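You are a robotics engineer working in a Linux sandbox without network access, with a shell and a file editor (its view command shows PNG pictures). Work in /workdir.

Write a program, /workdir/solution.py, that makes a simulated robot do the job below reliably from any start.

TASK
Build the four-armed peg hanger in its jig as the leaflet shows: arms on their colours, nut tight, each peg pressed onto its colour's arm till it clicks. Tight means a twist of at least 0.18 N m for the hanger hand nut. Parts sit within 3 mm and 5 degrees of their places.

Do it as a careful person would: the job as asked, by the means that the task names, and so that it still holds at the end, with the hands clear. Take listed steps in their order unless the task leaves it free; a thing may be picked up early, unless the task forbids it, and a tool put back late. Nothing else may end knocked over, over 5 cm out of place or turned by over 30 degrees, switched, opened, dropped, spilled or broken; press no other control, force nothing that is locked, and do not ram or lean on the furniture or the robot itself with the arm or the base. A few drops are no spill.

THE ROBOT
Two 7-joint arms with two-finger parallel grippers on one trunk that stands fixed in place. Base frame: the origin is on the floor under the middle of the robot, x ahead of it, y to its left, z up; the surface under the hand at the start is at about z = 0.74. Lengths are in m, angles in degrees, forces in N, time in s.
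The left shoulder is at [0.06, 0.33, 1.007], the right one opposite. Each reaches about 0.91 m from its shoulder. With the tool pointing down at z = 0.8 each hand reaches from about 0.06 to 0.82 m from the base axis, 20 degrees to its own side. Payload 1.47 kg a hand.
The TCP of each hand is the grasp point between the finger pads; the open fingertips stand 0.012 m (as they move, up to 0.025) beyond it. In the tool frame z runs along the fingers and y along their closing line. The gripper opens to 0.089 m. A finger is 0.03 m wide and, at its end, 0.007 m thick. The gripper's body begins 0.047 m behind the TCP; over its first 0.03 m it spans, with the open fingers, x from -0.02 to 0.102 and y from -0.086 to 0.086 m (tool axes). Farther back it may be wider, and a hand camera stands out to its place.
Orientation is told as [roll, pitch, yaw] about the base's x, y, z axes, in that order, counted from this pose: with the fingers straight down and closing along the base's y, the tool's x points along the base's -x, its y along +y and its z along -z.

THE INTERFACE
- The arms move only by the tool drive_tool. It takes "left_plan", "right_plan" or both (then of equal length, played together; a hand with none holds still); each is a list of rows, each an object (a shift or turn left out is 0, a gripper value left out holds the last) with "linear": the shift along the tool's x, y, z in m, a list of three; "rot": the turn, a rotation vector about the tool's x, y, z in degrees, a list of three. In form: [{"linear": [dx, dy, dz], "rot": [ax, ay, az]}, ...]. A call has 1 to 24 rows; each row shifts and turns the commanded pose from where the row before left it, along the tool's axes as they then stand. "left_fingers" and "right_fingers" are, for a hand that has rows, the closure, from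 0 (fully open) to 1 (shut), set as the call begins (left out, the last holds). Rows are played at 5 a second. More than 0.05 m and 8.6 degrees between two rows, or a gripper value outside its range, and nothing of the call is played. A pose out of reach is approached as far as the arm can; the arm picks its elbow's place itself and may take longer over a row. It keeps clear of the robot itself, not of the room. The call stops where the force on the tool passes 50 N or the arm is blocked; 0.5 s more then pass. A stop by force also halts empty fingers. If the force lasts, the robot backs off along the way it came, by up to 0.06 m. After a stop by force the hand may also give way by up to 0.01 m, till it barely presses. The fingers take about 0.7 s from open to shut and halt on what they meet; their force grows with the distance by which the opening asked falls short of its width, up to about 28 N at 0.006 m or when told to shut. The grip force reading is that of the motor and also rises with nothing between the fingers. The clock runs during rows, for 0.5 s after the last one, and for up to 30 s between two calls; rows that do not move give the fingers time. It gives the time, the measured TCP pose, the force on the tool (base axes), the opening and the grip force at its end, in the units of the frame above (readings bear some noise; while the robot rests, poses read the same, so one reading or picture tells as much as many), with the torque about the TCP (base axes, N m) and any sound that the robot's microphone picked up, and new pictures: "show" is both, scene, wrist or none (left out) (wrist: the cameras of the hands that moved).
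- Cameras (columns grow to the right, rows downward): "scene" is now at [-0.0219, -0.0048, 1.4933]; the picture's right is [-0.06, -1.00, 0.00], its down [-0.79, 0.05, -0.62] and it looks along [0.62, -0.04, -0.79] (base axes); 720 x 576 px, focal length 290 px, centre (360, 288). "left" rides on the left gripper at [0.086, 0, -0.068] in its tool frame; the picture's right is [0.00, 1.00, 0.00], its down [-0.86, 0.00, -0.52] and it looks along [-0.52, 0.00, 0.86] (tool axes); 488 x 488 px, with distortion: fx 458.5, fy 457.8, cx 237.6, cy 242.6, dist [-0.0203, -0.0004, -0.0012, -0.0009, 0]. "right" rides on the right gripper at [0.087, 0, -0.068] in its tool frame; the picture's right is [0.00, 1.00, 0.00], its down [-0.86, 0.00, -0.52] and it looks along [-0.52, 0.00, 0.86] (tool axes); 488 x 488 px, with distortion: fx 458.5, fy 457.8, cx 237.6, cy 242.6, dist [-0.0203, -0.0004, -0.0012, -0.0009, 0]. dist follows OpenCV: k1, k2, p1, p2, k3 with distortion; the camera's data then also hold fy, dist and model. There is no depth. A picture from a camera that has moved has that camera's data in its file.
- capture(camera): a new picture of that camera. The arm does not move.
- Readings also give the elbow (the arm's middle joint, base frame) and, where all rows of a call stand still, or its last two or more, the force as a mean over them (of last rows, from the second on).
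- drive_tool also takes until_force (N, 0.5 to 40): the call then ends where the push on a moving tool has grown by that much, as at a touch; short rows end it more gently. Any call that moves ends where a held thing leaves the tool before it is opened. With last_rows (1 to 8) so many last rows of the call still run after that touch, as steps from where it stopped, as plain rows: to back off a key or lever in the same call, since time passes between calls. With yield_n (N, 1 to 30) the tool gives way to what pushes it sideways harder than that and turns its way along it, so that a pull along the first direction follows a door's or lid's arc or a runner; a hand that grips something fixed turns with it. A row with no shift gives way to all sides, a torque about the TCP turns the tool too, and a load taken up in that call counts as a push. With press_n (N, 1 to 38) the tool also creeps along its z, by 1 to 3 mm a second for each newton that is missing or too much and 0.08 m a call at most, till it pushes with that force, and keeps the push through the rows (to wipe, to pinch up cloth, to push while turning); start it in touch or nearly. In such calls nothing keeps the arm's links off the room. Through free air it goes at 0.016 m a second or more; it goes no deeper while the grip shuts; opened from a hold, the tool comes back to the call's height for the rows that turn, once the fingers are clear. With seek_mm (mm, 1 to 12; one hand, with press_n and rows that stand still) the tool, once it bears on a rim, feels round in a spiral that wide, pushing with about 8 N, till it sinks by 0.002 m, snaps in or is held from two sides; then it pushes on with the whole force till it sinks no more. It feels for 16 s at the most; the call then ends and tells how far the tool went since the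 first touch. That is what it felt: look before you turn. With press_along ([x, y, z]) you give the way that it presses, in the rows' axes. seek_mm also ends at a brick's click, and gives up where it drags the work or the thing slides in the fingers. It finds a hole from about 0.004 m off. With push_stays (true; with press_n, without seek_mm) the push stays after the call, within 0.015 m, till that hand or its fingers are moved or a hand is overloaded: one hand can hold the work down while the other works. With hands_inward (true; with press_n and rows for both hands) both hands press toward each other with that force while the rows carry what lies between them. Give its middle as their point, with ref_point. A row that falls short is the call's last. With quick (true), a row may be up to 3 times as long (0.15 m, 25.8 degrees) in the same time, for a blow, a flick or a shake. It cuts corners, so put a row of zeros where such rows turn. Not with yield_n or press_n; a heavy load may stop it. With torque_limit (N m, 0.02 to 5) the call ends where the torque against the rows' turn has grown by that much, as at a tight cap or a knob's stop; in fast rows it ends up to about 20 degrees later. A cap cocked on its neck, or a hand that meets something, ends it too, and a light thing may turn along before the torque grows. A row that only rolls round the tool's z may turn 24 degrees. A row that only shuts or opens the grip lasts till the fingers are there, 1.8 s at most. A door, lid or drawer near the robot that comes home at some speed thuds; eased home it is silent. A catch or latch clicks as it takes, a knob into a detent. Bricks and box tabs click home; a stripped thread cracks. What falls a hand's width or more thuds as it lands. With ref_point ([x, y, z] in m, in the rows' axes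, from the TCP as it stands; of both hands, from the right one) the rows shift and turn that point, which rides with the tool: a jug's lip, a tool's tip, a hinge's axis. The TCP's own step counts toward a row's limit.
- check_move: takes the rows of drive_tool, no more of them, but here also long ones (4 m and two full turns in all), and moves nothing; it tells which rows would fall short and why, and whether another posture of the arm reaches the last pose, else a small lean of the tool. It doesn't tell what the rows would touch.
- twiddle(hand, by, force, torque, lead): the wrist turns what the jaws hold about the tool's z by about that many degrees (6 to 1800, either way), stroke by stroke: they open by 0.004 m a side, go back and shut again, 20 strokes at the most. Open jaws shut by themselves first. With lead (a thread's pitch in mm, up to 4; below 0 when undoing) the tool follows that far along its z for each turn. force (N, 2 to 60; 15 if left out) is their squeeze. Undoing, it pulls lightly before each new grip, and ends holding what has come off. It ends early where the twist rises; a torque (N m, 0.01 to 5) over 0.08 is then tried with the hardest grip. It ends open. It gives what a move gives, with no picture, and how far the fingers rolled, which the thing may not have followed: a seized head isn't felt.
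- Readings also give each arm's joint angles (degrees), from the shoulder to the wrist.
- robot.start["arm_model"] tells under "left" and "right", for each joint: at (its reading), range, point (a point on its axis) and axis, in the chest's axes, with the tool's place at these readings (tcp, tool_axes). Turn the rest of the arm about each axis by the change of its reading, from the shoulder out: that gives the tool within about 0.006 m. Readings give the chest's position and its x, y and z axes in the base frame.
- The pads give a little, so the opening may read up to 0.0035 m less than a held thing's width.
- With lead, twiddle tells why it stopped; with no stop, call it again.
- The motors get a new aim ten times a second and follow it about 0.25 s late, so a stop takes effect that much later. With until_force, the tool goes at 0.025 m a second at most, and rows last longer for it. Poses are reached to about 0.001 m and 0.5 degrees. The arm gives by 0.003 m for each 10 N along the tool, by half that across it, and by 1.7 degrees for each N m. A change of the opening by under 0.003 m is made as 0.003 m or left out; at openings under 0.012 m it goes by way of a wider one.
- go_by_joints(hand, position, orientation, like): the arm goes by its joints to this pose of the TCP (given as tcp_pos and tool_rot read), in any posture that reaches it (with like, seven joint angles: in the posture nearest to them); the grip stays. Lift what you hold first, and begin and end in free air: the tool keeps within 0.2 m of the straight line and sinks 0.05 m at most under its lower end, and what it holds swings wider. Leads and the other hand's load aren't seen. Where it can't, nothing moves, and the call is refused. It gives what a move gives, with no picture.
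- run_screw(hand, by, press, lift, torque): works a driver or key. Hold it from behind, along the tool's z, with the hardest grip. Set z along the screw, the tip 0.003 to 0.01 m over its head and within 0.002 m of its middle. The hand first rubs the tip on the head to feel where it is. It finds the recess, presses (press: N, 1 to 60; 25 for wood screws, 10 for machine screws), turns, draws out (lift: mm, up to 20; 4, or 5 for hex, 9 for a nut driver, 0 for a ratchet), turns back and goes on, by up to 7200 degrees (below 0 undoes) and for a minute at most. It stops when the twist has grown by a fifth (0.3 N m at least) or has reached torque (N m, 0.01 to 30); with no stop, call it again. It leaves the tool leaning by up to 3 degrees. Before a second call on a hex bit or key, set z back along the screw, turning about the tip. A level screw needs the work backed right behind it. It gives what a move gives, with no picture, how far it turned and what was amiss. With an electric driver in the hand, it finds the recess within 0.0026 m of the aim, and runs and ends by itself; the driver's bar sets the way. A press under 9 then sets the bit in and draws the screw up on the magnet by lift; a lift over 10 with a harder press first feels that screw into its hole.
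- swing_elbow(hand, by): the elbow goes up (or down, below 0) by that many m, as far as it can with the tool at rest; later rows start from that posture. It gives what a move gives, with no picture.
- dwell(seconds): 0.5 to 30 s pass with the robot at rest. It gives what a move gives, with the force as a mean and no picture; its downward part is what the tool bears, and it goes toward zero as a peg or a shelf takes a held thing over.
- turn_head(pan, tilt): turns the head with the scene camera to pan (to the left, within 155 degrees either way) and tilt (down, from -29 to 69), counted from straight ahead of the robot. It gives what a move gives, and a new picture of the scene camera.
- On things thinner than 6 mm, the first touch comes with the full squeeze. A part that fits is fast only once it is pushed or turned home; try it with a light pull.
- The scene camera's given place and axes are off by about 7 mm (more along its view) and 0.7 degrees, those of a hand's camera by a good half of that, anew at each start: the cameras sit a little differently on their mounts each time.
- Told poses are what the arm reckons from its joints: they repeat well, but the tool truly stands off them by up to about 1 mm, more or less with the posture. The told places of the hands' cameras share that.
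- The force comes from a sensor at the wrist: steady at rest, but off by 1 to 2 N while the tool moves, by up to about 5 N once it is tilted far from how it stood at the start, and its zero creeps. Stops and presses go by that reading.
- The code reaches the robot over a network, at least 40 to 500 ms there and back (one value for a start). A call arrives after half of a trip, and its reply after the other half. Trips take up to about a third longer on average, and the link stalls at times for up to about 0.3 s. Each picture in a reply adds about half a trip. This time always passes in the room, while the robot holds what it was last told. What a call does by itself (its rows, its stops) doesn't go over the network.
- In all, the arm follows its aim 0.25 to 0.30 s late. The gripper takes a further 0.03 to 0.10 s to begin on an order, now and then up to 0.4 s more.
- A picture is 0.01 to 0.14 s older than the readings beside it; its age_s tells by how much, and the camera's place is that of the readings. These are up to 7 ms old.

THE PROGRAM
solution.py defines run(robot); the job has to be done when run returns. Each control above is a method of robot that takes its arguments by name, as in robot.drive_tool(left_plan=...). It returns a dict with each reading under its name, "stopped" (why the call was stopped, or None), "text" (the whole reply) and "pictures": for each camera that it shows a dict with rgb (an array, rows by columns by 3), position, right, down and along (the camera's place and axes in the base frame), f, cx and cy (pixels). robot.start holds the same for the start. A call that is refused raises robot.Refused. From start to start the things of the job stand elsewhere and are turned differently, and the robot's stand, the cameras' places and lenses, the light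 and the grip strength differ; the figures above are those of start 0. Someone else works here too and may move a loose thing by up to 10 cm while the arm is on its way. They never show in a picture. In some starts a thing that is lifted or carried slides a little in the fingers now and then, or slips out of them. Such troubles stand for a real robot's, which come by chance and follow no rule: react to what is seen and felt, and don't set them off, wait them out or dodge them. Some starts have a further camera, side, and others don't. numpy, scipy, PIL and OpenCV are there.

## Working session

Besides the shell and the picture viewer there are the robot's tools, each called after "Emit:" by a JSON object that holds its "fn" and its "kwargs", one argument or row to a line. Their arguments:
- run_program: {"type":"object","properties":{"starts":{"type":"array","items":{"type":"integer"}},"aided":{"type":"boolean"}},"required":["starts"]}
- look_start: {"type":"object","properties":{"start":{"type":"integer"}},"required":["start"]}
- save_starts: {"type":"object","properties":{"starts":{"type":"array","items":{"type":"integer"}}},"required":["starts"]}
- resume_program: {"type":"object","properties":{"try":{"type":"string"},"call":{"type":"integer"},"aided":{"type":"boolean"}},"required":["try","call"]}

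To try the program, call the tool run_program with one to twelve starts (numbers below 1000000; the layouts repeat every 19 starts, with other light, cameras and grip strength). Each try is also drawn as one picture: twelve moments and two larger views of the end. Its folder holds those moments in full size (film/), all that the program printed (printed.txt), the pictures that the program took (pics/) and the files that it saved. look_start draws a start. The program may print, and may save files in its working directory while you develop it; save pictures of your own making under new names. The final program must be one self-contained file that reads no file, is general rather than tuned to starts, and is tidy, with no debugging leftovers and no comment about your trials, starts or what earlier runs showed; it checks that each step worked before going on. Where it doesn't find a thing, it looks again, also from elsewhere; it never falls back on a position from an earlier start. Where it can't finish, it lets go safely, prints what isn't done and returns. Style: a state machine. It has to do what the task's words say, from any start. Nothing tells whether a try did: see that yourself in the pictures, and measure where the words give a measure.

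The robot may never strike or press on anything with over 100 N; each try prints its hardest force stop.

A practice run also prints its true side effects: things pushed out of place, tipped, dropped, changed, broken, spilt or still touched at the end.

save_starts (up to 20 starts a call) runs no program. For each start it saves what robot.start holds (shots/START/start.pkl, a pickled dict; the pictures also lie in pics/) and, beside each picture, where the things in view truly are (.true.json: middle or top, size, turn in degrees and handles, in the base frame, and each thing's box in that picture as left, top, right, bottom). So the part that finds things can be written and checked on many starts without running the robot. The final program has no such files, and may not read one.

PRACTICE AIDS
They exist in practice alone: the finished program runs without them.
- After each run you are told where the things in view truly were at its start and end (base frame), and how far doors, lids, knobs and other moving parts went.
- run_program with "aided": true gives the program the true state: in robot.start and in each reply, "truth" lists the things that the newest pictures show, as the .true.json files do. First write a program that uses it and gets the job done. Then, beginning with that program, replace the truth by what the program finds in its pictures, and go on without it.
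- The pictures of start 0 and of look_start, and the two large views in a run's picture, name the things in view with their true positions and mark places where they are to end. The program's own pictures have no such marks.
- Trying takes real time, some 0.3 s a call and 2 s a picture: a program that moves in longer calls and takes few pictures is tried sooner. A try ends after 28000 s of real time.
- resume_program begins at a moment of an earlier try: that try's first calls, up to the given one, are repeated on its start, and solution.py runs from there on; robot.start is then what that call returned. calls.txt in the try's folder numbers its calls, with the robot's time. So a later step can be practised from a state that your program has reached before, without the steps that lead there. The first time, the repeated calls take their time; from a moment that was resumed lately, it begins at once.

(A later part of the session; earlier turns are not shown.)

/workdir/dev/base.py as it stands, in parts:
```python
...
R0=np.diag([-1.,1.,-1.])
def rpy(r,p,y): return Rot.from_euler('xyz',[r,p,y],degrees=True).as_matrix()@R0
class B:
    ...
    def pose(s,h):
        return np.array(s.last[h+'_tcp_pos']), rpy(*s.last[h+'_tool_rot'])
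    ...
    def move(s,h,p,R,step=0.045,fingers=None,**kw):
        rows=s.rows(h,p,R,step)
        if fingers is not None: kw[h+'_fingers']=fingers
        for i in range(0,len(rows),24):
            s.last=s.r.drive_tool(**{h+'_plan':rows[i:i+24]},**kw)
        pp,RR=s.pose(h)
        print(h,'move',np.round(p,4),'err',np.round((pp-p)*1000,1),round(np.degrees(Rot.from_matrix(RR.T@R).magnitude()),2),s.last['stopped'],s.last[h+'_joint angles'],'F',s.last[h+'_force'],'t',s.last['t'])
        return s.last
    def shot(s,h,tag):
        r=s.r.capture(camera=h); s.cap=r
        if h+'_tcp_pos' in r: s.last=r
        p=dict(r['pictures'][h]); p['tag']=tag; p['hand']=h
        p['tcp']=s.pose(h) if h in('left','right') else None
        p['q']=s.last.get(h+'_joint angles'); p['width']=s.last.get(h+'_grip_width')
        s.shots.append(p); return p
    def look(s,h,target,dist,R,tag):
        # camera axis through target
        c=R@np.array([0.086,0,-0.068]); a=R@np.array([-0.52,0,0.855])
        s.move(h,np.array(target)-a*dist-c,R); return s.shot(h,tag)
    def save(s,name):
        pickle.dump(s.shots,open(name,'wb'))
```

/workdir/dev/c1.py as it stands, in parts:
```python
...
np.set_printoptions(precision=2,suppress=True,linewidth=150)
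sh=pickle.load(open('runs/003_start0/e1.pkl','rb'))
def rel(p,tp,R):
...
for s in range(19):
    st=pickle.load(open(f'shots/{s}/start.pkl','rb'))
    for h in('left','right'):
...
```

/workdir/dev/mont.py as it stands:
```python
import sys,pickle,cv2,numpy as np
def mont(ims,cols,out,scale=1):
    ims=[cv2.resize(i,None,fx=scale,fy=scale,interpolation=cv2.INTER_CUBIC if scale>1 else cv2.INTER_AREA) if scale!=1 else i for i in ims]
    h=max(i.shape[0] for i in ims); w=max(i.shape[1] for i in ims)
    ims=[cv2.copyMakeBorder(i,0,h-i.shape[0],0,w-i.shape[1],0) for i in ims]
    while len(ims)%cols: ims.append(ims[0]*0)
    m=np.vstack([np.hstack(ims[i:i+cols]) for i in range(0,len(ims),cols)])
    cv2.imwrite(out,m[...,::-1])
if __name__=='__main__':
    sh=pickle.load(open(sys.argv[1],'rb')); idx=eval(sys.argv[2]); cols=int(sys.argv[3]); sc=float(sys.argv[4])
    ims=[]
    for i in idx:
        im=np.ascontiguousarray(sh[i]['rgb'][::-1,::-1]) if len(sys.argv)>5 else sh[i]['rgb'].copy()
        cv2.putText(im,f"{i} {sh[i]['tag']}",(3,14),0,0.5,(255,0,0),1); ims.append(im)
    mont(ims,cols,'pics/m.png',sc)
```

```bash
cd /workdir; cat > dev/c2.py <<'E'
import pickle,json,numpy as np,cv2
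import matplotlib; matplotlib.use('Agg'); import matplotlib.pyplot as plt
fig,ax=plt.subplots(1,2,figsize=(16,8))
for s in range(19):
    st=pickle.load(open(f'shots/{s}/start.pkl','rb'))
    for h in('left','right'):
        im=cv2.GaussianBlur(st['pictures'][h]['rgb'].astype('f4'),(0,0),1.0)/255
        hsv=cv2.cvtColor(im,cv2.COLOR_RGB2HSV).reshape(-1,3); c=im.reshape(-1,3)
        k=np.random.rand(len(c))<np.where((hsv[:,1]>0.5)&((hsv[:,0]>42)|(hsv[:,0]<28)),0.05,0.004)
        k&=hsv[:,2]>0.15
        ax[0].scatter(hsv[k,0],hsv[k,1],c=np.clip(c[k],0,1),s=4)
        k&=(hsv[:,0]<65)&(hsv[:,0]>10)&(hsv[:,1]>0.3)
        ax[1].scatter(hsv[k,0],hsv[k,1],c=np.clip(c[k],0,1),s=4)
plt.tight_layout();plt.savefig('pics/m.png',dpi=90)
E
python3 dev/c2.py
```

```text
Traceback (most recent call last):
  File "/workdir/dev/c2.py", line 2, in <module>
    import matplotlib; matplotlib.use('Agg'); import matplotlib.pyplot as plt
    ^^^^^^^^^^^^^^^^^
ModuleNotFoundError: No module named 'matplotlib'
```

View /workdir/pics/m.png

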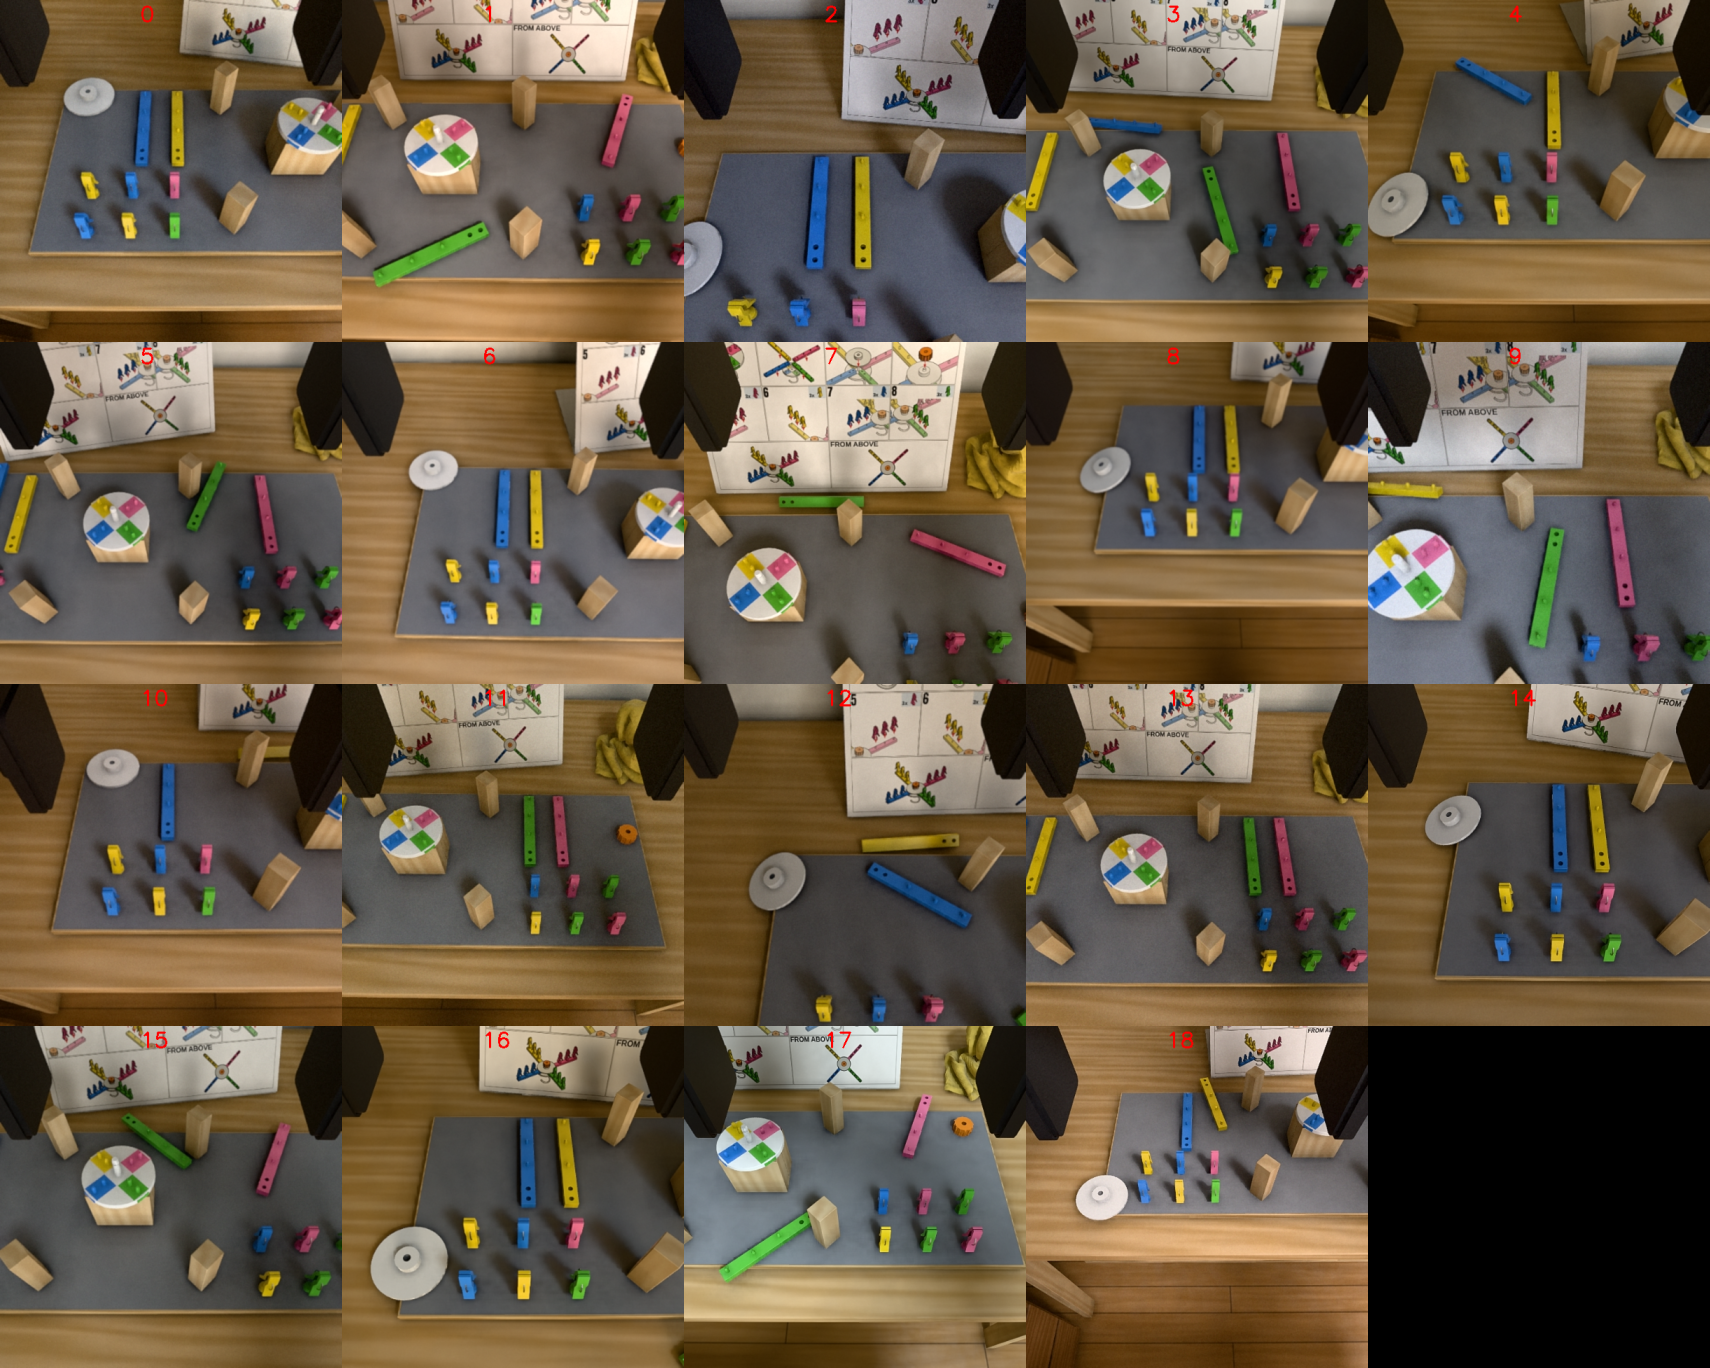

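```bash
cd /workdir; cat > dev/c2.py <<'E'
import pickle,json,numpy as np,cv2
out=np.full((500,1300,3),255,'u1')
for s in range(19):
    st=pickle.load(open(f'shots/{s}/start.pkl','rb'))
    for h in('left','right'):
        im=cv2.GaussianBlur(st['pictures'][h]['rgb'].astype('f4'),(0,0),1.0)/255
        hsv=cv2.cvtColor(im,cv2.COLOR_RGB2HSV).reshape(-1,3); c=im.reshape(-1,3)
        k=np.random.rand(len(c))<np.where((hsv[:,1]>0.5)&((hsv[:,0]>42)|(hsv[:,0]<28)),0.2,0.02)
        k&=hsv[:,2]>0.15
        y=(499-hsv[k,1]*499).astype(int); out[y,(hsv[k,0]*1.9).astype(int)]=c[k]*255
        k&=(hsv[:,0]<65)&(hsv[:,0]>10)
        y=(499-hsv[k,1]*499).astype(int); out[y,(700+(hsv[k,0]-10)*10).astype(int)]=c[k]*255
for hh in range(0,360,30): cv2.putText(out,str(hh),(int(hh*1.9),495),0,0.4,(0,0,0))
for hh in range(10,70,10): cv2.putText(out,str(hh),(700+(hh-10)*10,495),0,0.4,(0,0,0))
for v in range(1,10): cv2.putText(out,str(v/10),(670,500-v*50),0,0.4,(0,0,0))
cv2.imwrite('pics/m.png',out[...,::-1])
E
python3 dev/c2.py
```

```text
(no output)
```

View /workdir/pics/m.png

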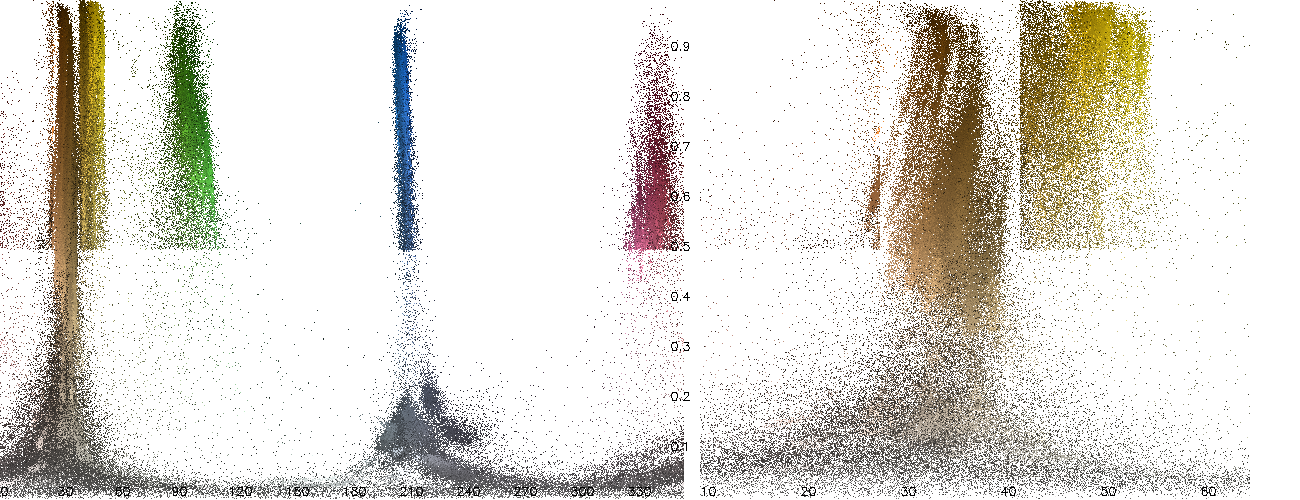

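```bash
cd /workdir; cat > dev/meas.py <<'E'
import pickle,numpy as np,cv2,sys
from scipy.spatial.transform import Rotation as Rot
from scipy.optimize import least_squares
from scipy.ndimage import map_coordinates
np.set_printoptions(precision=2,suppress=True,linewidth=160)
def T_of(R,p):
    T=np.eye(4);T[:3,:3]=R;T[:3,3]=p;return T
def exp6(x): return T_of(Rot.from_rotvec(x[3:6]).as_matrix(),x[:3])
def ap(T,P): return P@T[:3,:3].T+T[:3,3]
inv=np.linalg.inv
CN=T_of(Rot.from_matrix(np.array([[0,1,0],[-0.855,0,-0.5186],[-0.5186,0,0.855]]).T).as_matrix(),[0.0866,0,-0.0675])
def told(p): return T_of(Rot.from_matrix(np.array([p['right'],p['down'],p['along']]).T).as_matrix(),p['position'])
def proj(p,Pc):
    x=Pc[...,0]/Pc[...,2];y=Pc[...,1]/Pc[...,2];r=x*x+y*y;k1,k2,p1,p2,k3=p['dist']
    g=1+r*(k1+r*(k2+r*k3))
    return np.stack([(x*g+2*p1*x*y+p2*(r+2*x*x))*p['f']+p['cx'],(y*g+p1*(r+2*y*y)+2*p2*x*y)*p['fy']+p['cy']],-1)
def edges(p,Tcm,P,Tn,rad):
    uv=proj(p,ap(Tcm,P)); t=proj(p,ap(Tcm,P+Tn*1e-4))-uv; t/=np.linalg.norm(t,axis=1)[:,None]; n=np.stack([t[:,1],-t[:,0]],1)
    s=np.arange(-rad-2,rad+2.01,0.25); q=uv[:,None]+n[:,None]*s[None,:,None]
    im=p.setdefault('f4',cv2.GaussianBlur(p['rgb'].astype('f4'),(0,0),0.7))
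    c=cv2.remap(im,q[...,0].astype('f4'),q[...,1].astype('f4'),cv2.INTER_CUBIC)
    g=np.linalg.norm(c[:,8:]-c[:,:-8],axis=2); s=s[4:-4]
    k=g.argmax(1); gm=g.max(1)
    w=np.clip(g-0.6*gm[:,None],0,None)*(abs(s[None]-s[k][:,None])<2); off=(w*s).sum(1)/(w.sum(1)+1e-9)
    ok=(gm>12)&(uv>4).all(1)&(uv<483).all(1)
    return uv+n*off[:,None],n,ok
def hubmodel(r0,hw,Rd):
    P=[];Tn=[]
    for a in (45,135,225,315):
        d=np.array([np.cos(np.radians(a)),np.sin(np.radians(a)),0]); e=np.array([-d[1],d[0],0])
        for u in np.linspace(-0.85,0.85,12): P.append(d*r0+e*hw*u);Tn.append(e)
        for u in np.linspace(0.002,0.025,14):
            for sg in(1,-1): P.append(d*(r0+u)+e*hw*sg);Tn.append(d)
    return np.array(P),np.array(Tn)
def cmask(rgb,lo,hi):
    hsv=cv2.cvtColor(rgb.astype('f4')/255,cv2.COLOR_RGB2HSV)
    return ((hsv[...,0]>lo)&(hsv[...,0]<hi)&(hsv[...,1]>0.4)&(hsv[...,2]>0.15))
def hubinit(p,Tg):
    c=proj(p,ap(inv(told(p)),Tg[None]))[0]; pts=[]
    for lo,hi in((42,60),(195,225),(85,130),(315,355)):
        n,lab,st,cen=cv2.connectedComponentsWithStats(cmask(p['rgb'],lo,hi).astype('u1'))
        k=[i for i in range(1,n) if st[i,4]>400]; pts.append(cen[min(k,key=lambda i:np.linalg.norm(cen[i]-c))])
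    O=np.array([[np.cos(np.radians(a)),np.sin(np.radians(a)),0] for a in(45,135,225,315)])*0.0275
    T0=inv(told(p))@T_of(np.eye(3),Tg)
    r=least_squares(lambda x:np.r_[(proj(p,ap(T0@exp6(x),O))-pts).ravel(),x[3:5]*1000],np.zeros(6),x_scale=0.01)
    return T0@exp6(r.x)
if __name__=='__main__':
    sh=[p for p in pickle.load(open('runs/004_start0/e2.pkl','rb'))[1:]]
    g=np.array([0.0125,0.011,0.044])
    for p in sh: p['T']=hubinit(p,np.array([0.566,-0.08,0.83]))
    for rad in (8,5,3,2,1.5):
        P,Tn=hubmodel(*g)
        for p in sh: p['e']=edges(p,p['T'],P,Tn,rad)
        def res(p,T,P): q,n,ok=p['e']; return ((proj(p,ap(T,P))-q)*n).sum(1)[ok]
        def f(x):
            P,_=hubmodel(g[0],x[0],0); return np.concatenate([res(p,p['T']@exp6(x[1+6*i:7+6*i]),P) for i,p in enumerate(sh)])
        r=least_squares(f,np.r_[g[1],np.zeros(6*len(sh))],x_scale=0.01,loss='cauchy',f_scale=rad/6,max_nfev=15)
        g[1]=r.x[0]
        for i,p in enumerate(sh): p['T']=p['T']@exp6(r.x[1+6*i:7+6*i])
        print(rad,g*1000,np.median(abs(r.fun)))
    for mode in('cam','tcp'):
      for h in('right','left'):
        vs=[p for p in sh if p['hand']==h]
        def Tc(p,x): return (told(p) if mode=='cam' else T_of(p['tcp'][1],p['tcp'][0])@CN)@exp6(x[:6])
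        def H(x): return T_of(Rot.from_rotvec(x[9:12]).as_matrix(),x[6:9])
        def f(x):
            P,_=hubmodel(g[0]*x[12],g[1]*x[12],0); return np.concatenate([res(p,inv(Tc(p,x))@H(x),P) for p in vs])
        r=least_squares(f,np.r_[np.zeros(6),0.566,-0.08,0.83,0,0,0,1],x_scale=0.01,loss='soft_l1',f_scale=0.5)
        x=r.x; print(mode,h,'mount',x[:3]*1000,np.degrees(x[3:6]),'hub',x[6:9]*1000,np.degrees(x[9:12]),'g',g[:2]*x[12]*1000,np.median(abs(r.fun)))
        for p in vs:
            T=p['T'].copy();T[:3,3]*=x[12]; W=Tc(p,x)@T; print('    ',p['tag'],(W[:3,3]-x[6:9])*1000,np.degrees(Rot.from_matrix(W[:3,:3]).as_rotvec()))
    pickle.dump(sh,open('pics/hubviews.pkl','wb'))
E
time python3 dev/meas.py
```

```text
8 [12.5  11.48 44.  ] 0.11981850570505104
5 [12.5  11.49 44.  ] 0.10072924442978126
3 [12.5  11.49 44.  ] 0.09743598582728016
2 [12.5  11.49 44.  ] 0.0929025936002133
1.5 [12.5 11.5 44. ] 0.09027027353386269
cam right mount [ 2.46  0.08 -6.25] [ 0.1  -0.1   0.27] hub [562.13 -79.66 839.39] [ 0.16 -0.2  -0.03] g [13.17 12.11] 0.12813926124703376
     hub 0.17 0 0 0 [-0.16 -0.01  0.51] [ 0.19 -0.16 -0.03]
     hub 0.25 0 0 0 [ 0.34 -0.01 -0.58] [ 0.14 -0.17 -0.05]
     hub 0.17 0 0 45 [-0.02  0.02 -0.02] [ 0.14 -0.24 -0.01]
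     hub 0.17 0 0 90 [-0.03 -0.02 -0.03] [ 0.15 -0.09 -0.06]
     hub 0.17 0 0 135 [-0.18 -0.12 -0.31] [ 0.02 -0.17  0.  ]
     hub 0.17 0 0 180 [-0.03 -0.09 -0.09] [-0.03 -0.16  0.03]
     hub 0.17 0 -20 0 [-0.54 -0.05  0.42] [ 0.1  -0.16 -0.07]
     hub 0.17 15 0 0 [-0.16  0.04  0.08] [ 0.11 -0.15 -0.01]
     hub 0.17 -15 0 0 [-0.07  0.07  0.2 ] [ 0.11 -0.2  -0.05]
cam left mount [-1.16 -5.89  2.33] [ 0.26 -0.07  0.01] hub [561.04 -79.38 839.73] [ 0.07 -0.05  0.19] g [12.94 11.9 ] 0.20602044360171226
     hub 0.17 0 0 0 [-0.14 -0.05  0.19] [0.02 0.13 0.16]
     hub 0.25 0 0 0 [ 0.22  0.02 -0.23] [0.06 0.16 0.15]
     hub 0.17 0 0 45 [-0.    0.12 -0.11] [-0.19 -0.04  0.12]
     hub 0.17 0 0 90 [ 0.03 -0.06  0.18] [-0.12 -0.41  0.1 ]
     hub 0.17 0 0 135 [ 0.03 -0.2   0.11] [-0.04 -0.6   0.14]
     hub 0.17 0 0 180 [-0.01  0.11 -0.13] [-0.1  -0.24  0.25]
     hub 0.17 0 -20 0 [-0.14 -0.15  0.11] [-0.03  0.13  0.1 ]
     hub 0.17 15 0 0 [-0.03 -0.08  0.18] [-0.02 -0.02  0.14]
     hub 0.17 -15 0 0 [-0.25  0.06  0.14] [0.09 0.22 0.12]
tcp right mount [ 2.18 -0.76 -7.52] [ 0.05 -0.03  0.19] hub [561.17 -79.83 839.41] [ 0.01 -0.13  0.04] g [13.31 12.24] 0.22722249693211144
     hub 0.17 0 0 0 [-0.09 -0.2   0.14] [ 0.07 -0.21  0.06]
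     hub 0.25 0 0 0 [ 0.86 -0.01 -1.53] [ 0.03 -0.23  0.05]
     hub 0.17 0 0 45 [-0.06 -0.05  0.04] [-0.1  -0.25  0.07]
     hub 0.17 0 0 90 [0.15 0.13 0.09] [-0.09  0.    0.03]
     hub 0.17 0 0 135 [ 0.07  0.02 -0.04] [-0.22  0.01  0.1 ]
     hub 0.17 0 0 180 [-0.1   0.01  0.16] [-0.17  0.12  0.1 ]
     hub 0.17 0 -20 0 [-0.07  0.29 -0.09] [ 0.03 -0.23  0.04]
     hub 0.17 15 0 0 [ 0.03  0.06 -0.06] [ 0.04 -0.19 -0.03]
     hub 0.17 -15 0 0 [-0.04 -0.    0.3 ] [-0.01 -0.26  0.05]
tcp left mount [-1.04 -7.36 -4.74] [-0.   -0.08 -0.07] hub [561.02 -79.9  838.89] [-0.03 -0.09  0.25] g [13.51 12.43] 0.2816710181168756
     hub 0.17 0 0 0 [ 0.06  0.04 -0.06] [-0.15 -0.13  0.2 ]
     hub 0.25 0 0 0 [ 2.16 -0.01 -3.56] [-0.12 -0.1   0.2 ]
     hub 0.17 0 0 45 [ 0.4   0.14 -0.27] [-0.08 -0.28  0.2 ]
     hub 0.17 0 0 90 [-0.15  0.18  0.21] [ 0.12 -0.37  0.11]
     hub 0.17 0 0 135 [-0.06 -0.23  0.12] [ 0.15 -0.28  0.16]
     hub 0.17 0 0 180 [ 0.13  0.03 -0.04] [-0.14  0.2   0.3 ]
     hub 0.17 0 -20 0 [ 0.01 -0.14 -0.04] [-0.2  -0.12  0.09]
     hub 0.17 15 0 0 [ 0.01 -0.01 -0.04] [-0.24 -0.25  0.09]
     hub 0.17 -15 0 0 [-0.13 -0.06 -0.11] [-0.09 -0.05  0.31]
real	0m7.726s
user	0m12.498s
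sys	0m0.375s
```

```bash
cd /workdir; cat > dev/meas2.py <<'E'
import sys; sys.path.insert(0,'dev')
from meas import *
from mont import mont
sh=pickle.load(open('pics/hubviews.pkl','rb'))
P,Tn=hubmodel(0.013,0.012,0)
MOUNT={};HUB={}
for h in('right','left'):
    vs=[p for p in sh if p['hand']==h]
    def H(x): return T_of(Rot.from_rotvec(x[9:12]).as_matrix(),x[6:9])
    def res(p,T,P): q,n,ok=p['e']; return ((proj(p,ap(T,P))-q)*n).sum(1)[ok]
    r=least_squares(lambda x:np.concatenate([res(p,inv(told(p)@exp6(x[:6]))@H(x),P) for p in vs]),np.r_[np.zeros(6),0.566,-0.08,0.83,0,0,0],x_scale=0.01,loss='soft_l1',f_scale=0.5)
    x=r.x; MOUNT[h]=exp6(x[:6]); HUB[h]=H(x)
    if __name__=='__main__': print(h,'mount',x[:3]*1000,np.degrees(x[3:6]),'hub',x[6:9]*1000,np.degrees(x[9:12]),np.median(abs(r.fun)))
e1=pickle.load(open('runs/003_start0/e1.pkl','rb'))
def rect(p,o,a,b,ra,rb,ppm=10,grid=5,gain=1.3):
    o,a,b=[np.array(v,float) for v in(o,a,b)]
    A=np.arange(ra[0],ra[1],1/ppm);Bv=np.arange(rb[1],rb[0],-1/ppm)
    W=o+(A[None,:,None]*a+Bv[:,None,None]*b)/1000
    q=proj(p,ap(inv(told(p)@MOUNT[p['hand']]),W)).astype('f4')
    im=np.clip(cv2.remap(p['rgb'],q[...,0],q[...,1],cv2.INTER_CUBIC)*gain,0,255).astype('u1')
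    ov=im.copy()
    for u in range(int(np.ceil(ra[0]/grid))*grid,int(ra[1]),grid):
        x=int((u-ra[0])*ppm); cv2.line(ov,(x,0),(x,im.shape[0]),(255,255,255) if u else (255,0,0),1)
    for u in range(int(np.ceil(rb[0]/grid))*grid,int(rb[1]),grid):
        y=int((rb[1]-u)*ppm); cv2.line(ov,(0,y),(im.shape[1],y),(255,255,255) if u else (255,0,0),1)
    im=cv2.addWeighted(im,0.7,ov,0.3,0)
    for u in range(int(np.ceil(ra[0]/grid/2))*grid*2,int(ra[1]),grid*2): cv2.putText(im,str(u),(int((u-ra[0])*ppm),12),0,0.4,(255,255,0))
    for u in range(int(np.ceil(rb[0]/grid/2))*grid*2,int(rb[1]),grid*2): cv2.putText(im,str(u),(0,int((rb[1]-u)*ppm)),0,0.4,(255,255,0))
    return im
if __name__=='__main__':
    hub=HUB['right'][:3,3]; d=np.array([1,1,0])/2**.5
    ims=[rect(sh[2],hub,d,[0,0,1],(-48,48),(-12,38)), rect(e1[7],hub,[0,-1,0],[0,0,1],(-48,48),(-12,38)),
      rect(e1[11],[0.621,-0.26,0.764],[1,0,0],[0,1,0],(-80,16),(-25,25)),rect(e1[11],[0.621,-0.26,0.764],[1,0,0],[0,1,0],(-10,86),(-25,25)),
      rect(e1[12],[0.621,-0.26,0.764],[1,0,0],[0,0,1],(-80,16),(-25,25)),rect(e1[12],[0.621,-0.26,0.764],[1,0,0],[0,0,1],(-10,86),(-25,25))]
    mont(ims,2,'pics/m.png')
E
python3 dev/meas2.py
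```

```text
right mount [ 2.43  0.09 -4.42] [ 0.09 -0.1   0.28] hub [562.18 -79.66 839.38] [ 0.16 -0.21 -0.04] 0.11095378157948016
left mount [-1.16 -5.96  1.09] [ 0.25 -0.07  0.03] hub [561.   -79.38 839.75] [ 0.07 -0.04  0.17] 0.23324973662006943
```

View /workdir/pics/m.png

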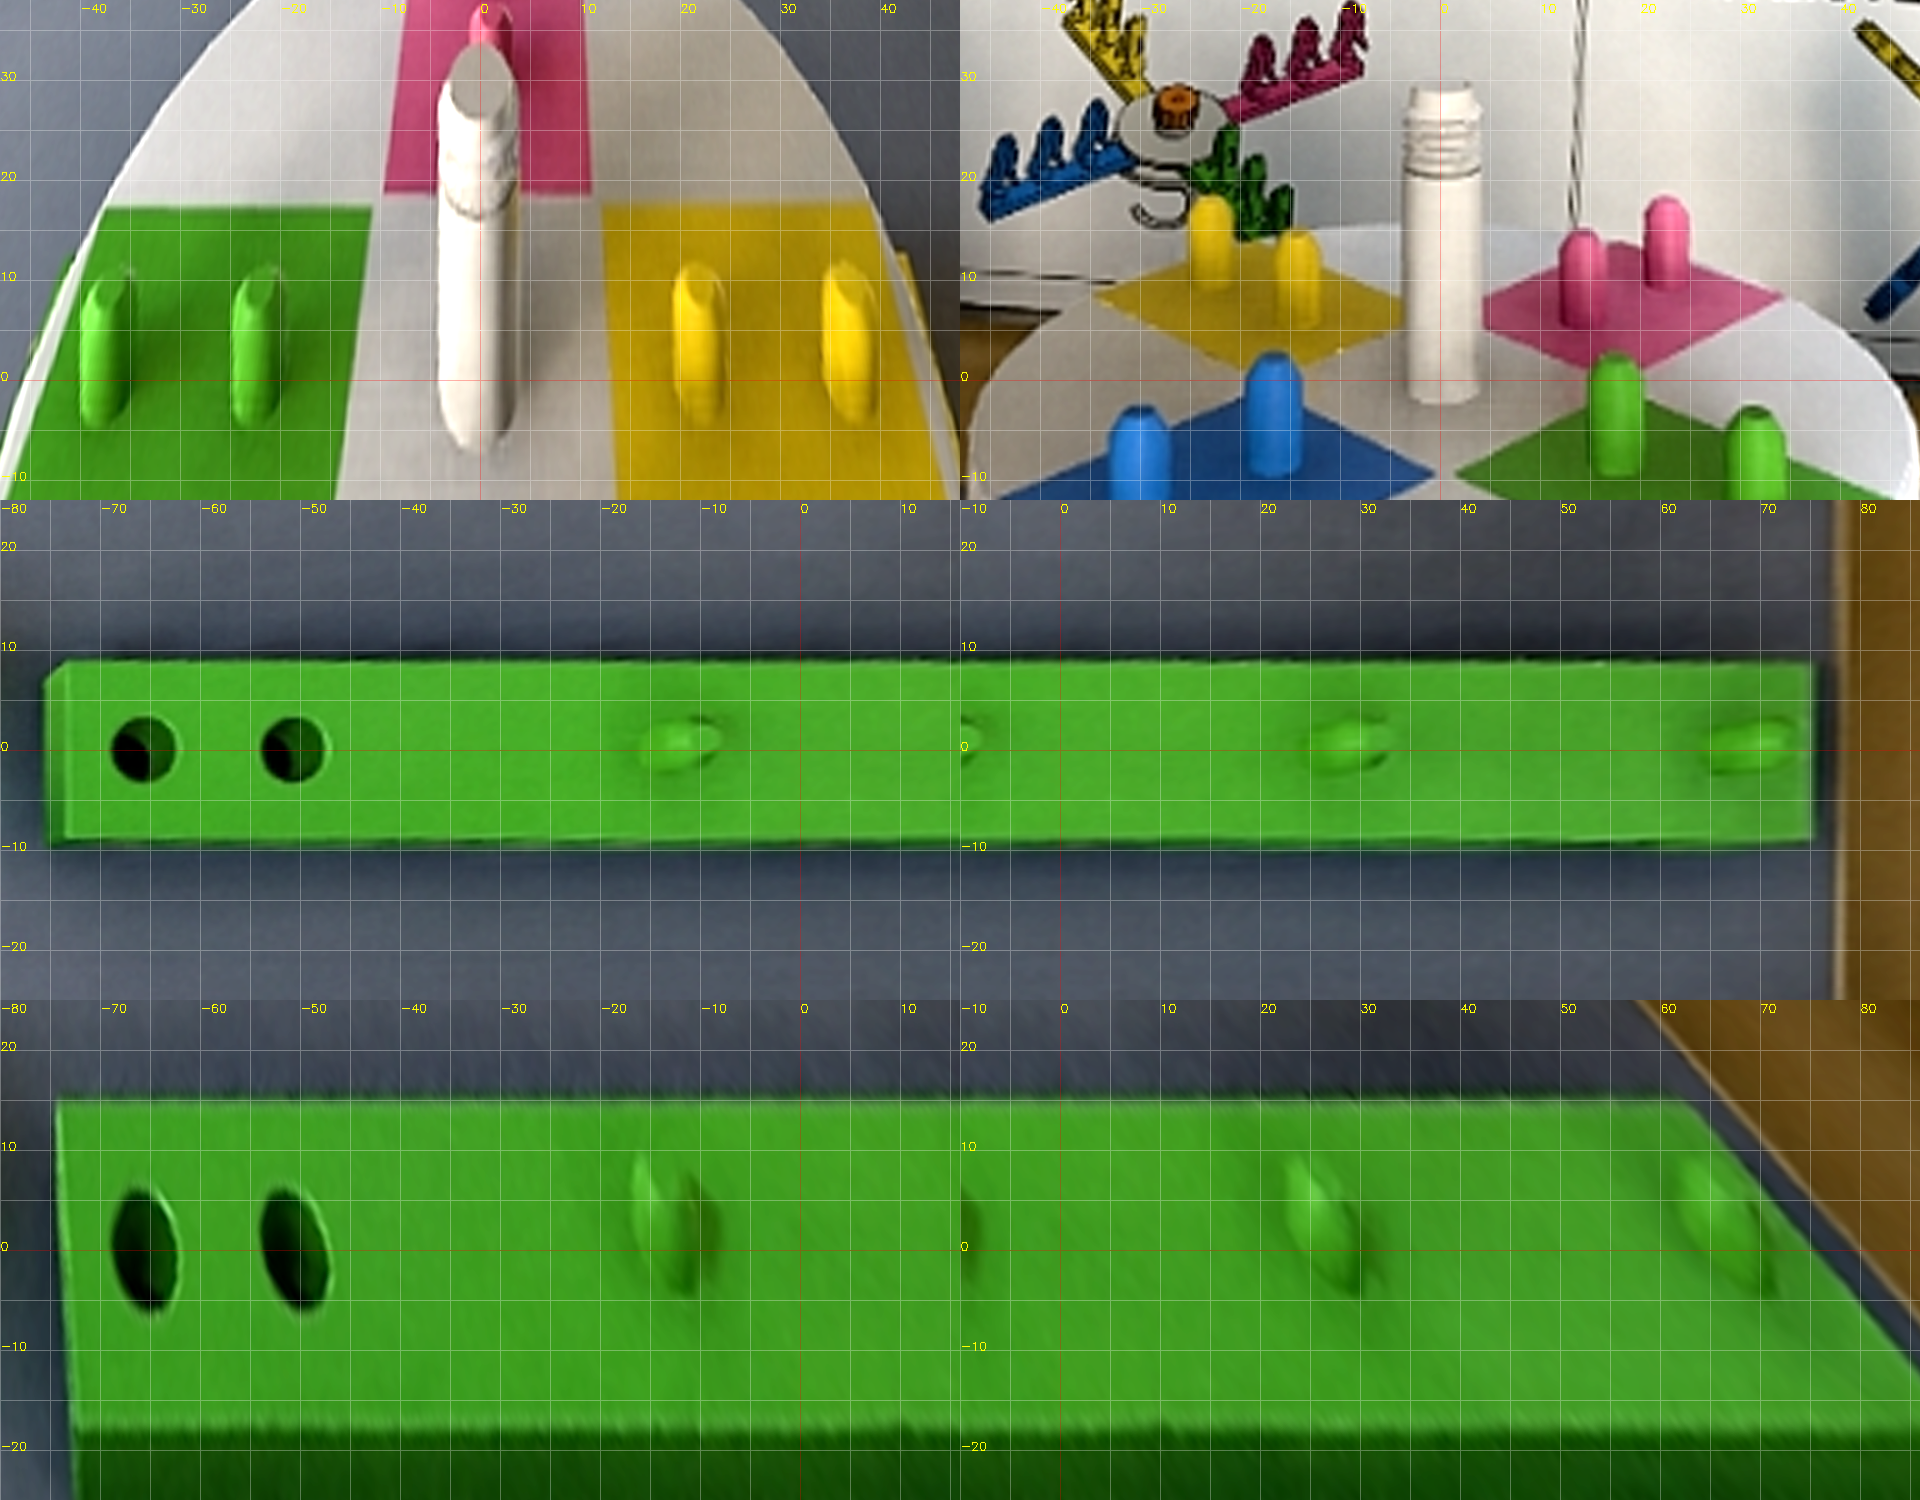

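```bash
cd /workdir; cat > dev/e3.py <<'E'
def run(robot):
    np.set_printoptions(precision=2,suppress=True,linewidth=150)
    b=B(robot)
    hub=np.array([0.561,-0.08,0.84])
    def rd(h):
        l=b.last; print('    ',l[h+'_tcp_pos'],l[h+'_tool_rot'],'w',l[h+'_grip_width'],l[h+'_grip_force'],'F',l[h+'_force'],l['stopped'],l['t'],[k for k in l if 'sound' in k or 'hear' in k])
    def grip(h,w):
        b.last=robot.drive_tool(**{h+'_plan':[{}]*5,h+'_fingers':w}); rd(h)
    b.move('left',[0.40,0.35,1.0],rpy(0,0,90))
    b.move('right',[0.499,-0.265,0.95],rpy(0,0,-90))
    b.move('right',[0.499,-0.265,0.9],rpy(0,0,-180))
    for f in (0.2,0.4,0.6,0.8,0.9,1.0,0.6):
        grip('right',f); b.shot('right',f'f{f}')
    b.move('right',[0.499,-0.265,0.81],rpy(0,0,-180),step=0.02)
    grip('right',0.6); b.shot('right','open')
    grip('right',1); b.shot('right','shut')
    for z in (0.812,0.815,0.82,0.83,0.9):
        b.move('right',[0.499,-0.265,z],rpy(0,0,-180),step=0.02)
    b.shot('right','up')
    b.move('right',[0.45,-0.1,1.05],rpy(0,0,-180)); b.shot('right','up')
    b.look('left',[0.45,-0.1,1.015],0.17,rpy(-55,0,0)@Rot.from_euler('z',90,degrees=True).as_matrix(),'side')
    b.look('left',[0.45,-0.1,1.015],0.17,rpy(-60,0,0)@Rot.from_euler('z',-90,degrees=True).as_matrix(),'side') if 0 else None
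    b.look('left',[0.47,-0.1,1.10],0.30,rpy(-55,0,0)@Rot.from_euler('z',90,degrees=True).as_matrix(),'side')
    b.move('right',[0.45,-0.1,1.05],rpy(0,0,-90)); b.shot('left','front')
    b.look('left',[0.45,-0.1,1.015],0.19,rpy(-55,0,0)@Rot.from_euler('z',90,degrees=True).as_matrix(),'front')
    b.move('right',[0.45,-0.1,1.05],rpy(25,0,0)@R0@rpy(0,0,-180)); b.shot('left','under')
    b.move('left',[0.40,0.35,1.0],rpy(0,0,0))
    b.move('right',[0.50,-0.15,0.92],rpy(0,0,-90)); b.shot('right','board')
    b.save('e3.pkl')
E
python3 - <<'E'
import sys; sys.path.insert(0,'/workdir/dev')
from base import *
for a in (90,-90):
    R=rpy(-55,0,0)@Rot.from_euler('z',a,degrees=True).as_matrix(); print(a,R.round(2),R@np.array([-0.52,0,0.855]))
E
```

```text
90 [[-0.    1.    0.  ]
 [ 0.57  0.   -0.82]
 [-0.82 -0.   -0.57]] [ 1.15463195e-16 -9.98634745e-01 -6.44487900e-02]
-90 [[-0.   -1.    0.  ]
 [-0.57  0.   -0.82]
 [ 0.82 -0.   -0.57]] [ 1.15463195e-16 -4.02115251e-01 -9.16366916e-01]
```

```bash
cd /workdir; python3 - <<'E'
s=open('dev/e3.py').read()
s=s.replace("b.move('left',[0.40,0.35,1.0],rpy(0,0,90))","b.move('left',[0.40,0.35,1.0],rpy(0,0,130)); b.move('left',[0.40,0.30,1.05],rpy(0,0,270))")
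s=s.replace("1.015],0.17,rpy(-55","1.015],0.2,rpy(-55").replace("1.015],0.19,rpy(-55","1.015],0.22,rpy(-55").replace("0.30,rpy(-55","0.33,rpy(-55")
s=s.replace("b.move('left',[0.40,0.35,1.0],rpy(0,0,0))","b.move('left',[0.40,0.35,1.05],rpy(0,0,270))")
s=s.replace("    b.look('left',[0.45,-0.1,1.015],0.17,rpy(-60,0,0)@Rot.from_euler('z',-90,degrees=True).as_matrix(),'side') if 0 else None\n","")
s=s.replace("b.move('right',[0.45,-0.1,1.05],rpy(0,0,-90)); b.shot('left','front')","b.move('right',[0.45,-0.1,1.05],rpy(0,0,-270)); b.shot('left','front')")
s=s.replace("b.move('right',[0.50,-0.15,0.92],rpy(0,0,-90))","b.move('right',[0.50,-0.2,0.92],rpy(0,0,-90))")
open('dev/e3.py','w').write(s)
s=open('dev/base.py').read()
s=s.replace("p['q']=","p['both']={k:s.pose(k) for k in('left','right')}; p['q']=")
open('dev/base.py','w').write(s)
E
cat dev/base.py dev/e3.py > solution.py
```

```text
(no output)
```

Emit:
{"fn": "run_program", "kwargs": {
  "starts": [0]
}}

```text
start 0: the program ran to its end; ended at 70 s after 44 calls; force stops 0; side effects: none; picture: runs/005_start0/film.png
truly, at the start (base frame, m): pink hanger arm middle [0.621, -0.315, 0.762], turned 0.0 degrees; yellow hanger arm middle [0.621, 0.1, 0.762], turned 0.0 degrees; blue hanger arm middle [0.621, 0.155, 0.762], turned 0.0 degrees; green hanger arm middle [0.621, -0.26, 0.762], turned 0.0 degrees; hanger clamp plate middle [0.692, 0.255, 0.761], turned -116.0 degrees; hanger hand nut middle [0.521, -0.452, 0.762], turned 7.0 degrees; pink hanger peg middle [0.499, -0.323, 0.782], turned 0.0 degrees; pink hanger peg middle [0.499, 0.105, 0.782], turned 0.0 degrees; pink hanger peg middle [0.441, -0.381, 0.782], turned 0.0 degrees; yellow hanger peg middle [0.441, 0.163, 0.782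], turned 0.0 degrees; yellow hanger peg middle [0.441, -0.265, 0.782], turned 0.0 degrees; yellow hanger peg middle [0.499, 0.221, 0.782], turned 0.0 degrees; blue hanger peg middle [0.499, 0.163, 0.782], turned 0.0 degrees; blue hanger peg middle [0.441, 0.221, 0.782], turned 0.0 degrees; blue hanger peg middle [0.499, -0.265, 0.782], turned 0.0 degrees; green hanger peg middle [0.441, -0.323, 0.782], turned 0.0 degrees
truly, at the end (base frame, m): pink hanger arm middle [0.621, -0.315, 0.762], turned 0.0 degrees; yellow hanger arm middle [0.621, 0.1, 0.762], turned 0.0 degrees; blue hanger arm middle [0.621, 0.155, 0.762], turned 0.0 degrees; green hanger arm middle [0.621, -0.26, 0.762], turned 0.0 degrees; hanger clamp plate middle [0.692, 0.255, 0.761], turned -116.0 degrees; hanger hand nut middle [0.521, -0.452, 0.762], turned 7.0 degrees; pink hanger peg middle [0.499, -0.323, 0.782], turned 0.0 degrees; pink hanger peg middle [0.499, 0.105, 0.782], turned 0.0 degrees; pink hanger peg middle [0.441, -0.381, 0.782], turned 0.0 degrees; yellow hanger peg middle [0.441, 0.163, 0.782], turned 0.0 degrees; yellow hanger peg middle [0.441, -0.265, 0.782], turned 0.0 degrees; yellow hanger peg middle [0.499, 0.221, 0.782], turned 0.0 degrees; blue hanger peg middle [0.499, 0.163, 0.782], turned 0.0 degrees; blue hanger peg middle [0.441, 0.221, 0.782], turned 0.0 degrees; blue hanger peg middle [0.42, -0.105, 0.76], turned 79.0 degrees; green hanger peg middle [0.441, -0.323, 0.782], turned 0.0 degrees
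1, 0.3] None 22.6 []
     [0.499, -0.2647, 0.9007] [-0.2, -0.2, 179.6] w 0.018 0.1 F [0.3, 0.1, 0.3] None 25.0 []
     [0.499, -0.2646, 0.9007] [-0.2, -0.2, 179.6] w 0.008 0.1 F [0.0, 0.1, 0.3] None 27.7 []
     [0.499, -0.2647, 0.9007] [-0.2, -0.2, 179.6] w 0.0 22.5 F [0.0, 0.0, 0.3] None 30.1 []
     [0.499, -0.2647, 0.9007] [-0.2, -0.2, 179.6] w 0.036 0.0 F [0.1, -0.1, 0.4] None 32.8 []
right move [ 0.5  -0.27  0.81] err [-0.1 -0.3 -0.5] 0.17 None [29.9, 10.7, -21.4, 133.7, 6.8, 36.4, 3.3] F [0.3, -0.1, 0.2] t 35.0
     [0.4988, -0.2651, 0.8099] [-0.1, 0.2, -179.9] w 0.036 0.0 F [0.3, 0.0, 0.2] None 36.9 []
     [0.4988, -0.2651, 0.8099] [-0.1, 0.2, -179.9] w 0.0121 27.4 F [0.2, 0.1, 0.2] None 39.4 []
right move [ 0.5  -0.27  0.81] err [0.  0.  0.1] 0.3 None [30.0, 10.3, -21.5, 133.8, 6.5, 36.6, 3.5] F [0.1, -0.2, 0.2] t 40.9
right move [ 0.5  -0.27  0.81] err [ 0.  -0.2  0.2] 0.44 None [30.2, 10.1, -21.7, 133.1, 5.6, 37.9, 4.2] F [-0.2, 0.0, 0.0] t 41.9
right move [ 0.5  -0.27  0.82] err [ 0.  -0.5 -0.9] 0.3 None [30.1, 9.2, -21.7, 133.6, 5.8, 37.7, 4.0] F [0.3, -0.1, 0.2] t 42.9
right move [ 0.5  -0.27  0.83] err [-0.4  0.2  0.6] 0.58 None [30.5, 8.0, -22.0, 132.6, 4.2, 40.4, 5.8] F [0.1, -0.4, 0.0] t 43.9
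right move [ 0.5  -0.27  0.9 ] err [0.2 0.  0. ] 0.33 None [30.4, -0.1, -22.0, 128.8, 0.3, 51.3, 8.0] F [-0.2, -0.2, 0.0] t 45.6
right move [ 0.45 -0.1   1.05] err [ 0.5 -0.3 -1.5] 0.22 None [39.3, -5.1, -8.3, 109.1, -1.0, 76.1, 31.2] F [0.1, 0.0, 0.1] t 48.9
left move [ 0.45 -0.01  1.06] err [1.6 0.3 2. ] 0.57 None [16.8, -8.8, 6.9, 126.1, 65.6, 56.6, 78.2] F [-0.2, 0.2, -2.4] t 51.6
left move [0.47 0.12 1.15] err [ 0.2 -0.3 -1.2] 0.22 None [7.9, -13.1, -5.3, 116.1, 55.0, 80.4, 80.9] F [0.2, 0.1, -2.7] t 53.7
right move [ 0.45 -0.1   1.05] err [0.  0.3 0.6] 0.24 None [34.2, -5.1, -3.5, 108.8, -0.2, 76.3, 121.0] F [0.2, -0.1, 0.1] t 57.3
left move [0.45 0.01 1.06] err [ 0.3  1.  -0.1] 0.2 None [15.2, -10.4, 5.4, 127.7, 65.0, 59.1, 76.2] F [0.1, 1.1, -2.5] t 59.4
right move [ 0.45 -0.1   1.05] err [-0.4  0.2  0.1] 0.14 None [41.1, -14.0, -19.0, 122.2, 20.9, 62.6, 14.1] F [0.4, 0.6, -0.6] t 63.9
left move [0.4  0.35 1.05] err [ 0.4 -0.5  1.8] 0.3 None [-5.0, -27.2, 1.2, 128.8, 0.8, 78.2, 85.9] F [-0.3, 0.0, 0.1] t 66.8
right move [ 0.5  -0.2   0.92] err [-15.9  33.   43.1] 30.45 stopped in row 9 (right hand): the held thing left the tool; the commanded pose is now the measured one [40.7, -1.0, -23.6, 118.6, 9.3, 64.9, -47.9] F [0.3, -0.2, 0.0] t 69.1
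```

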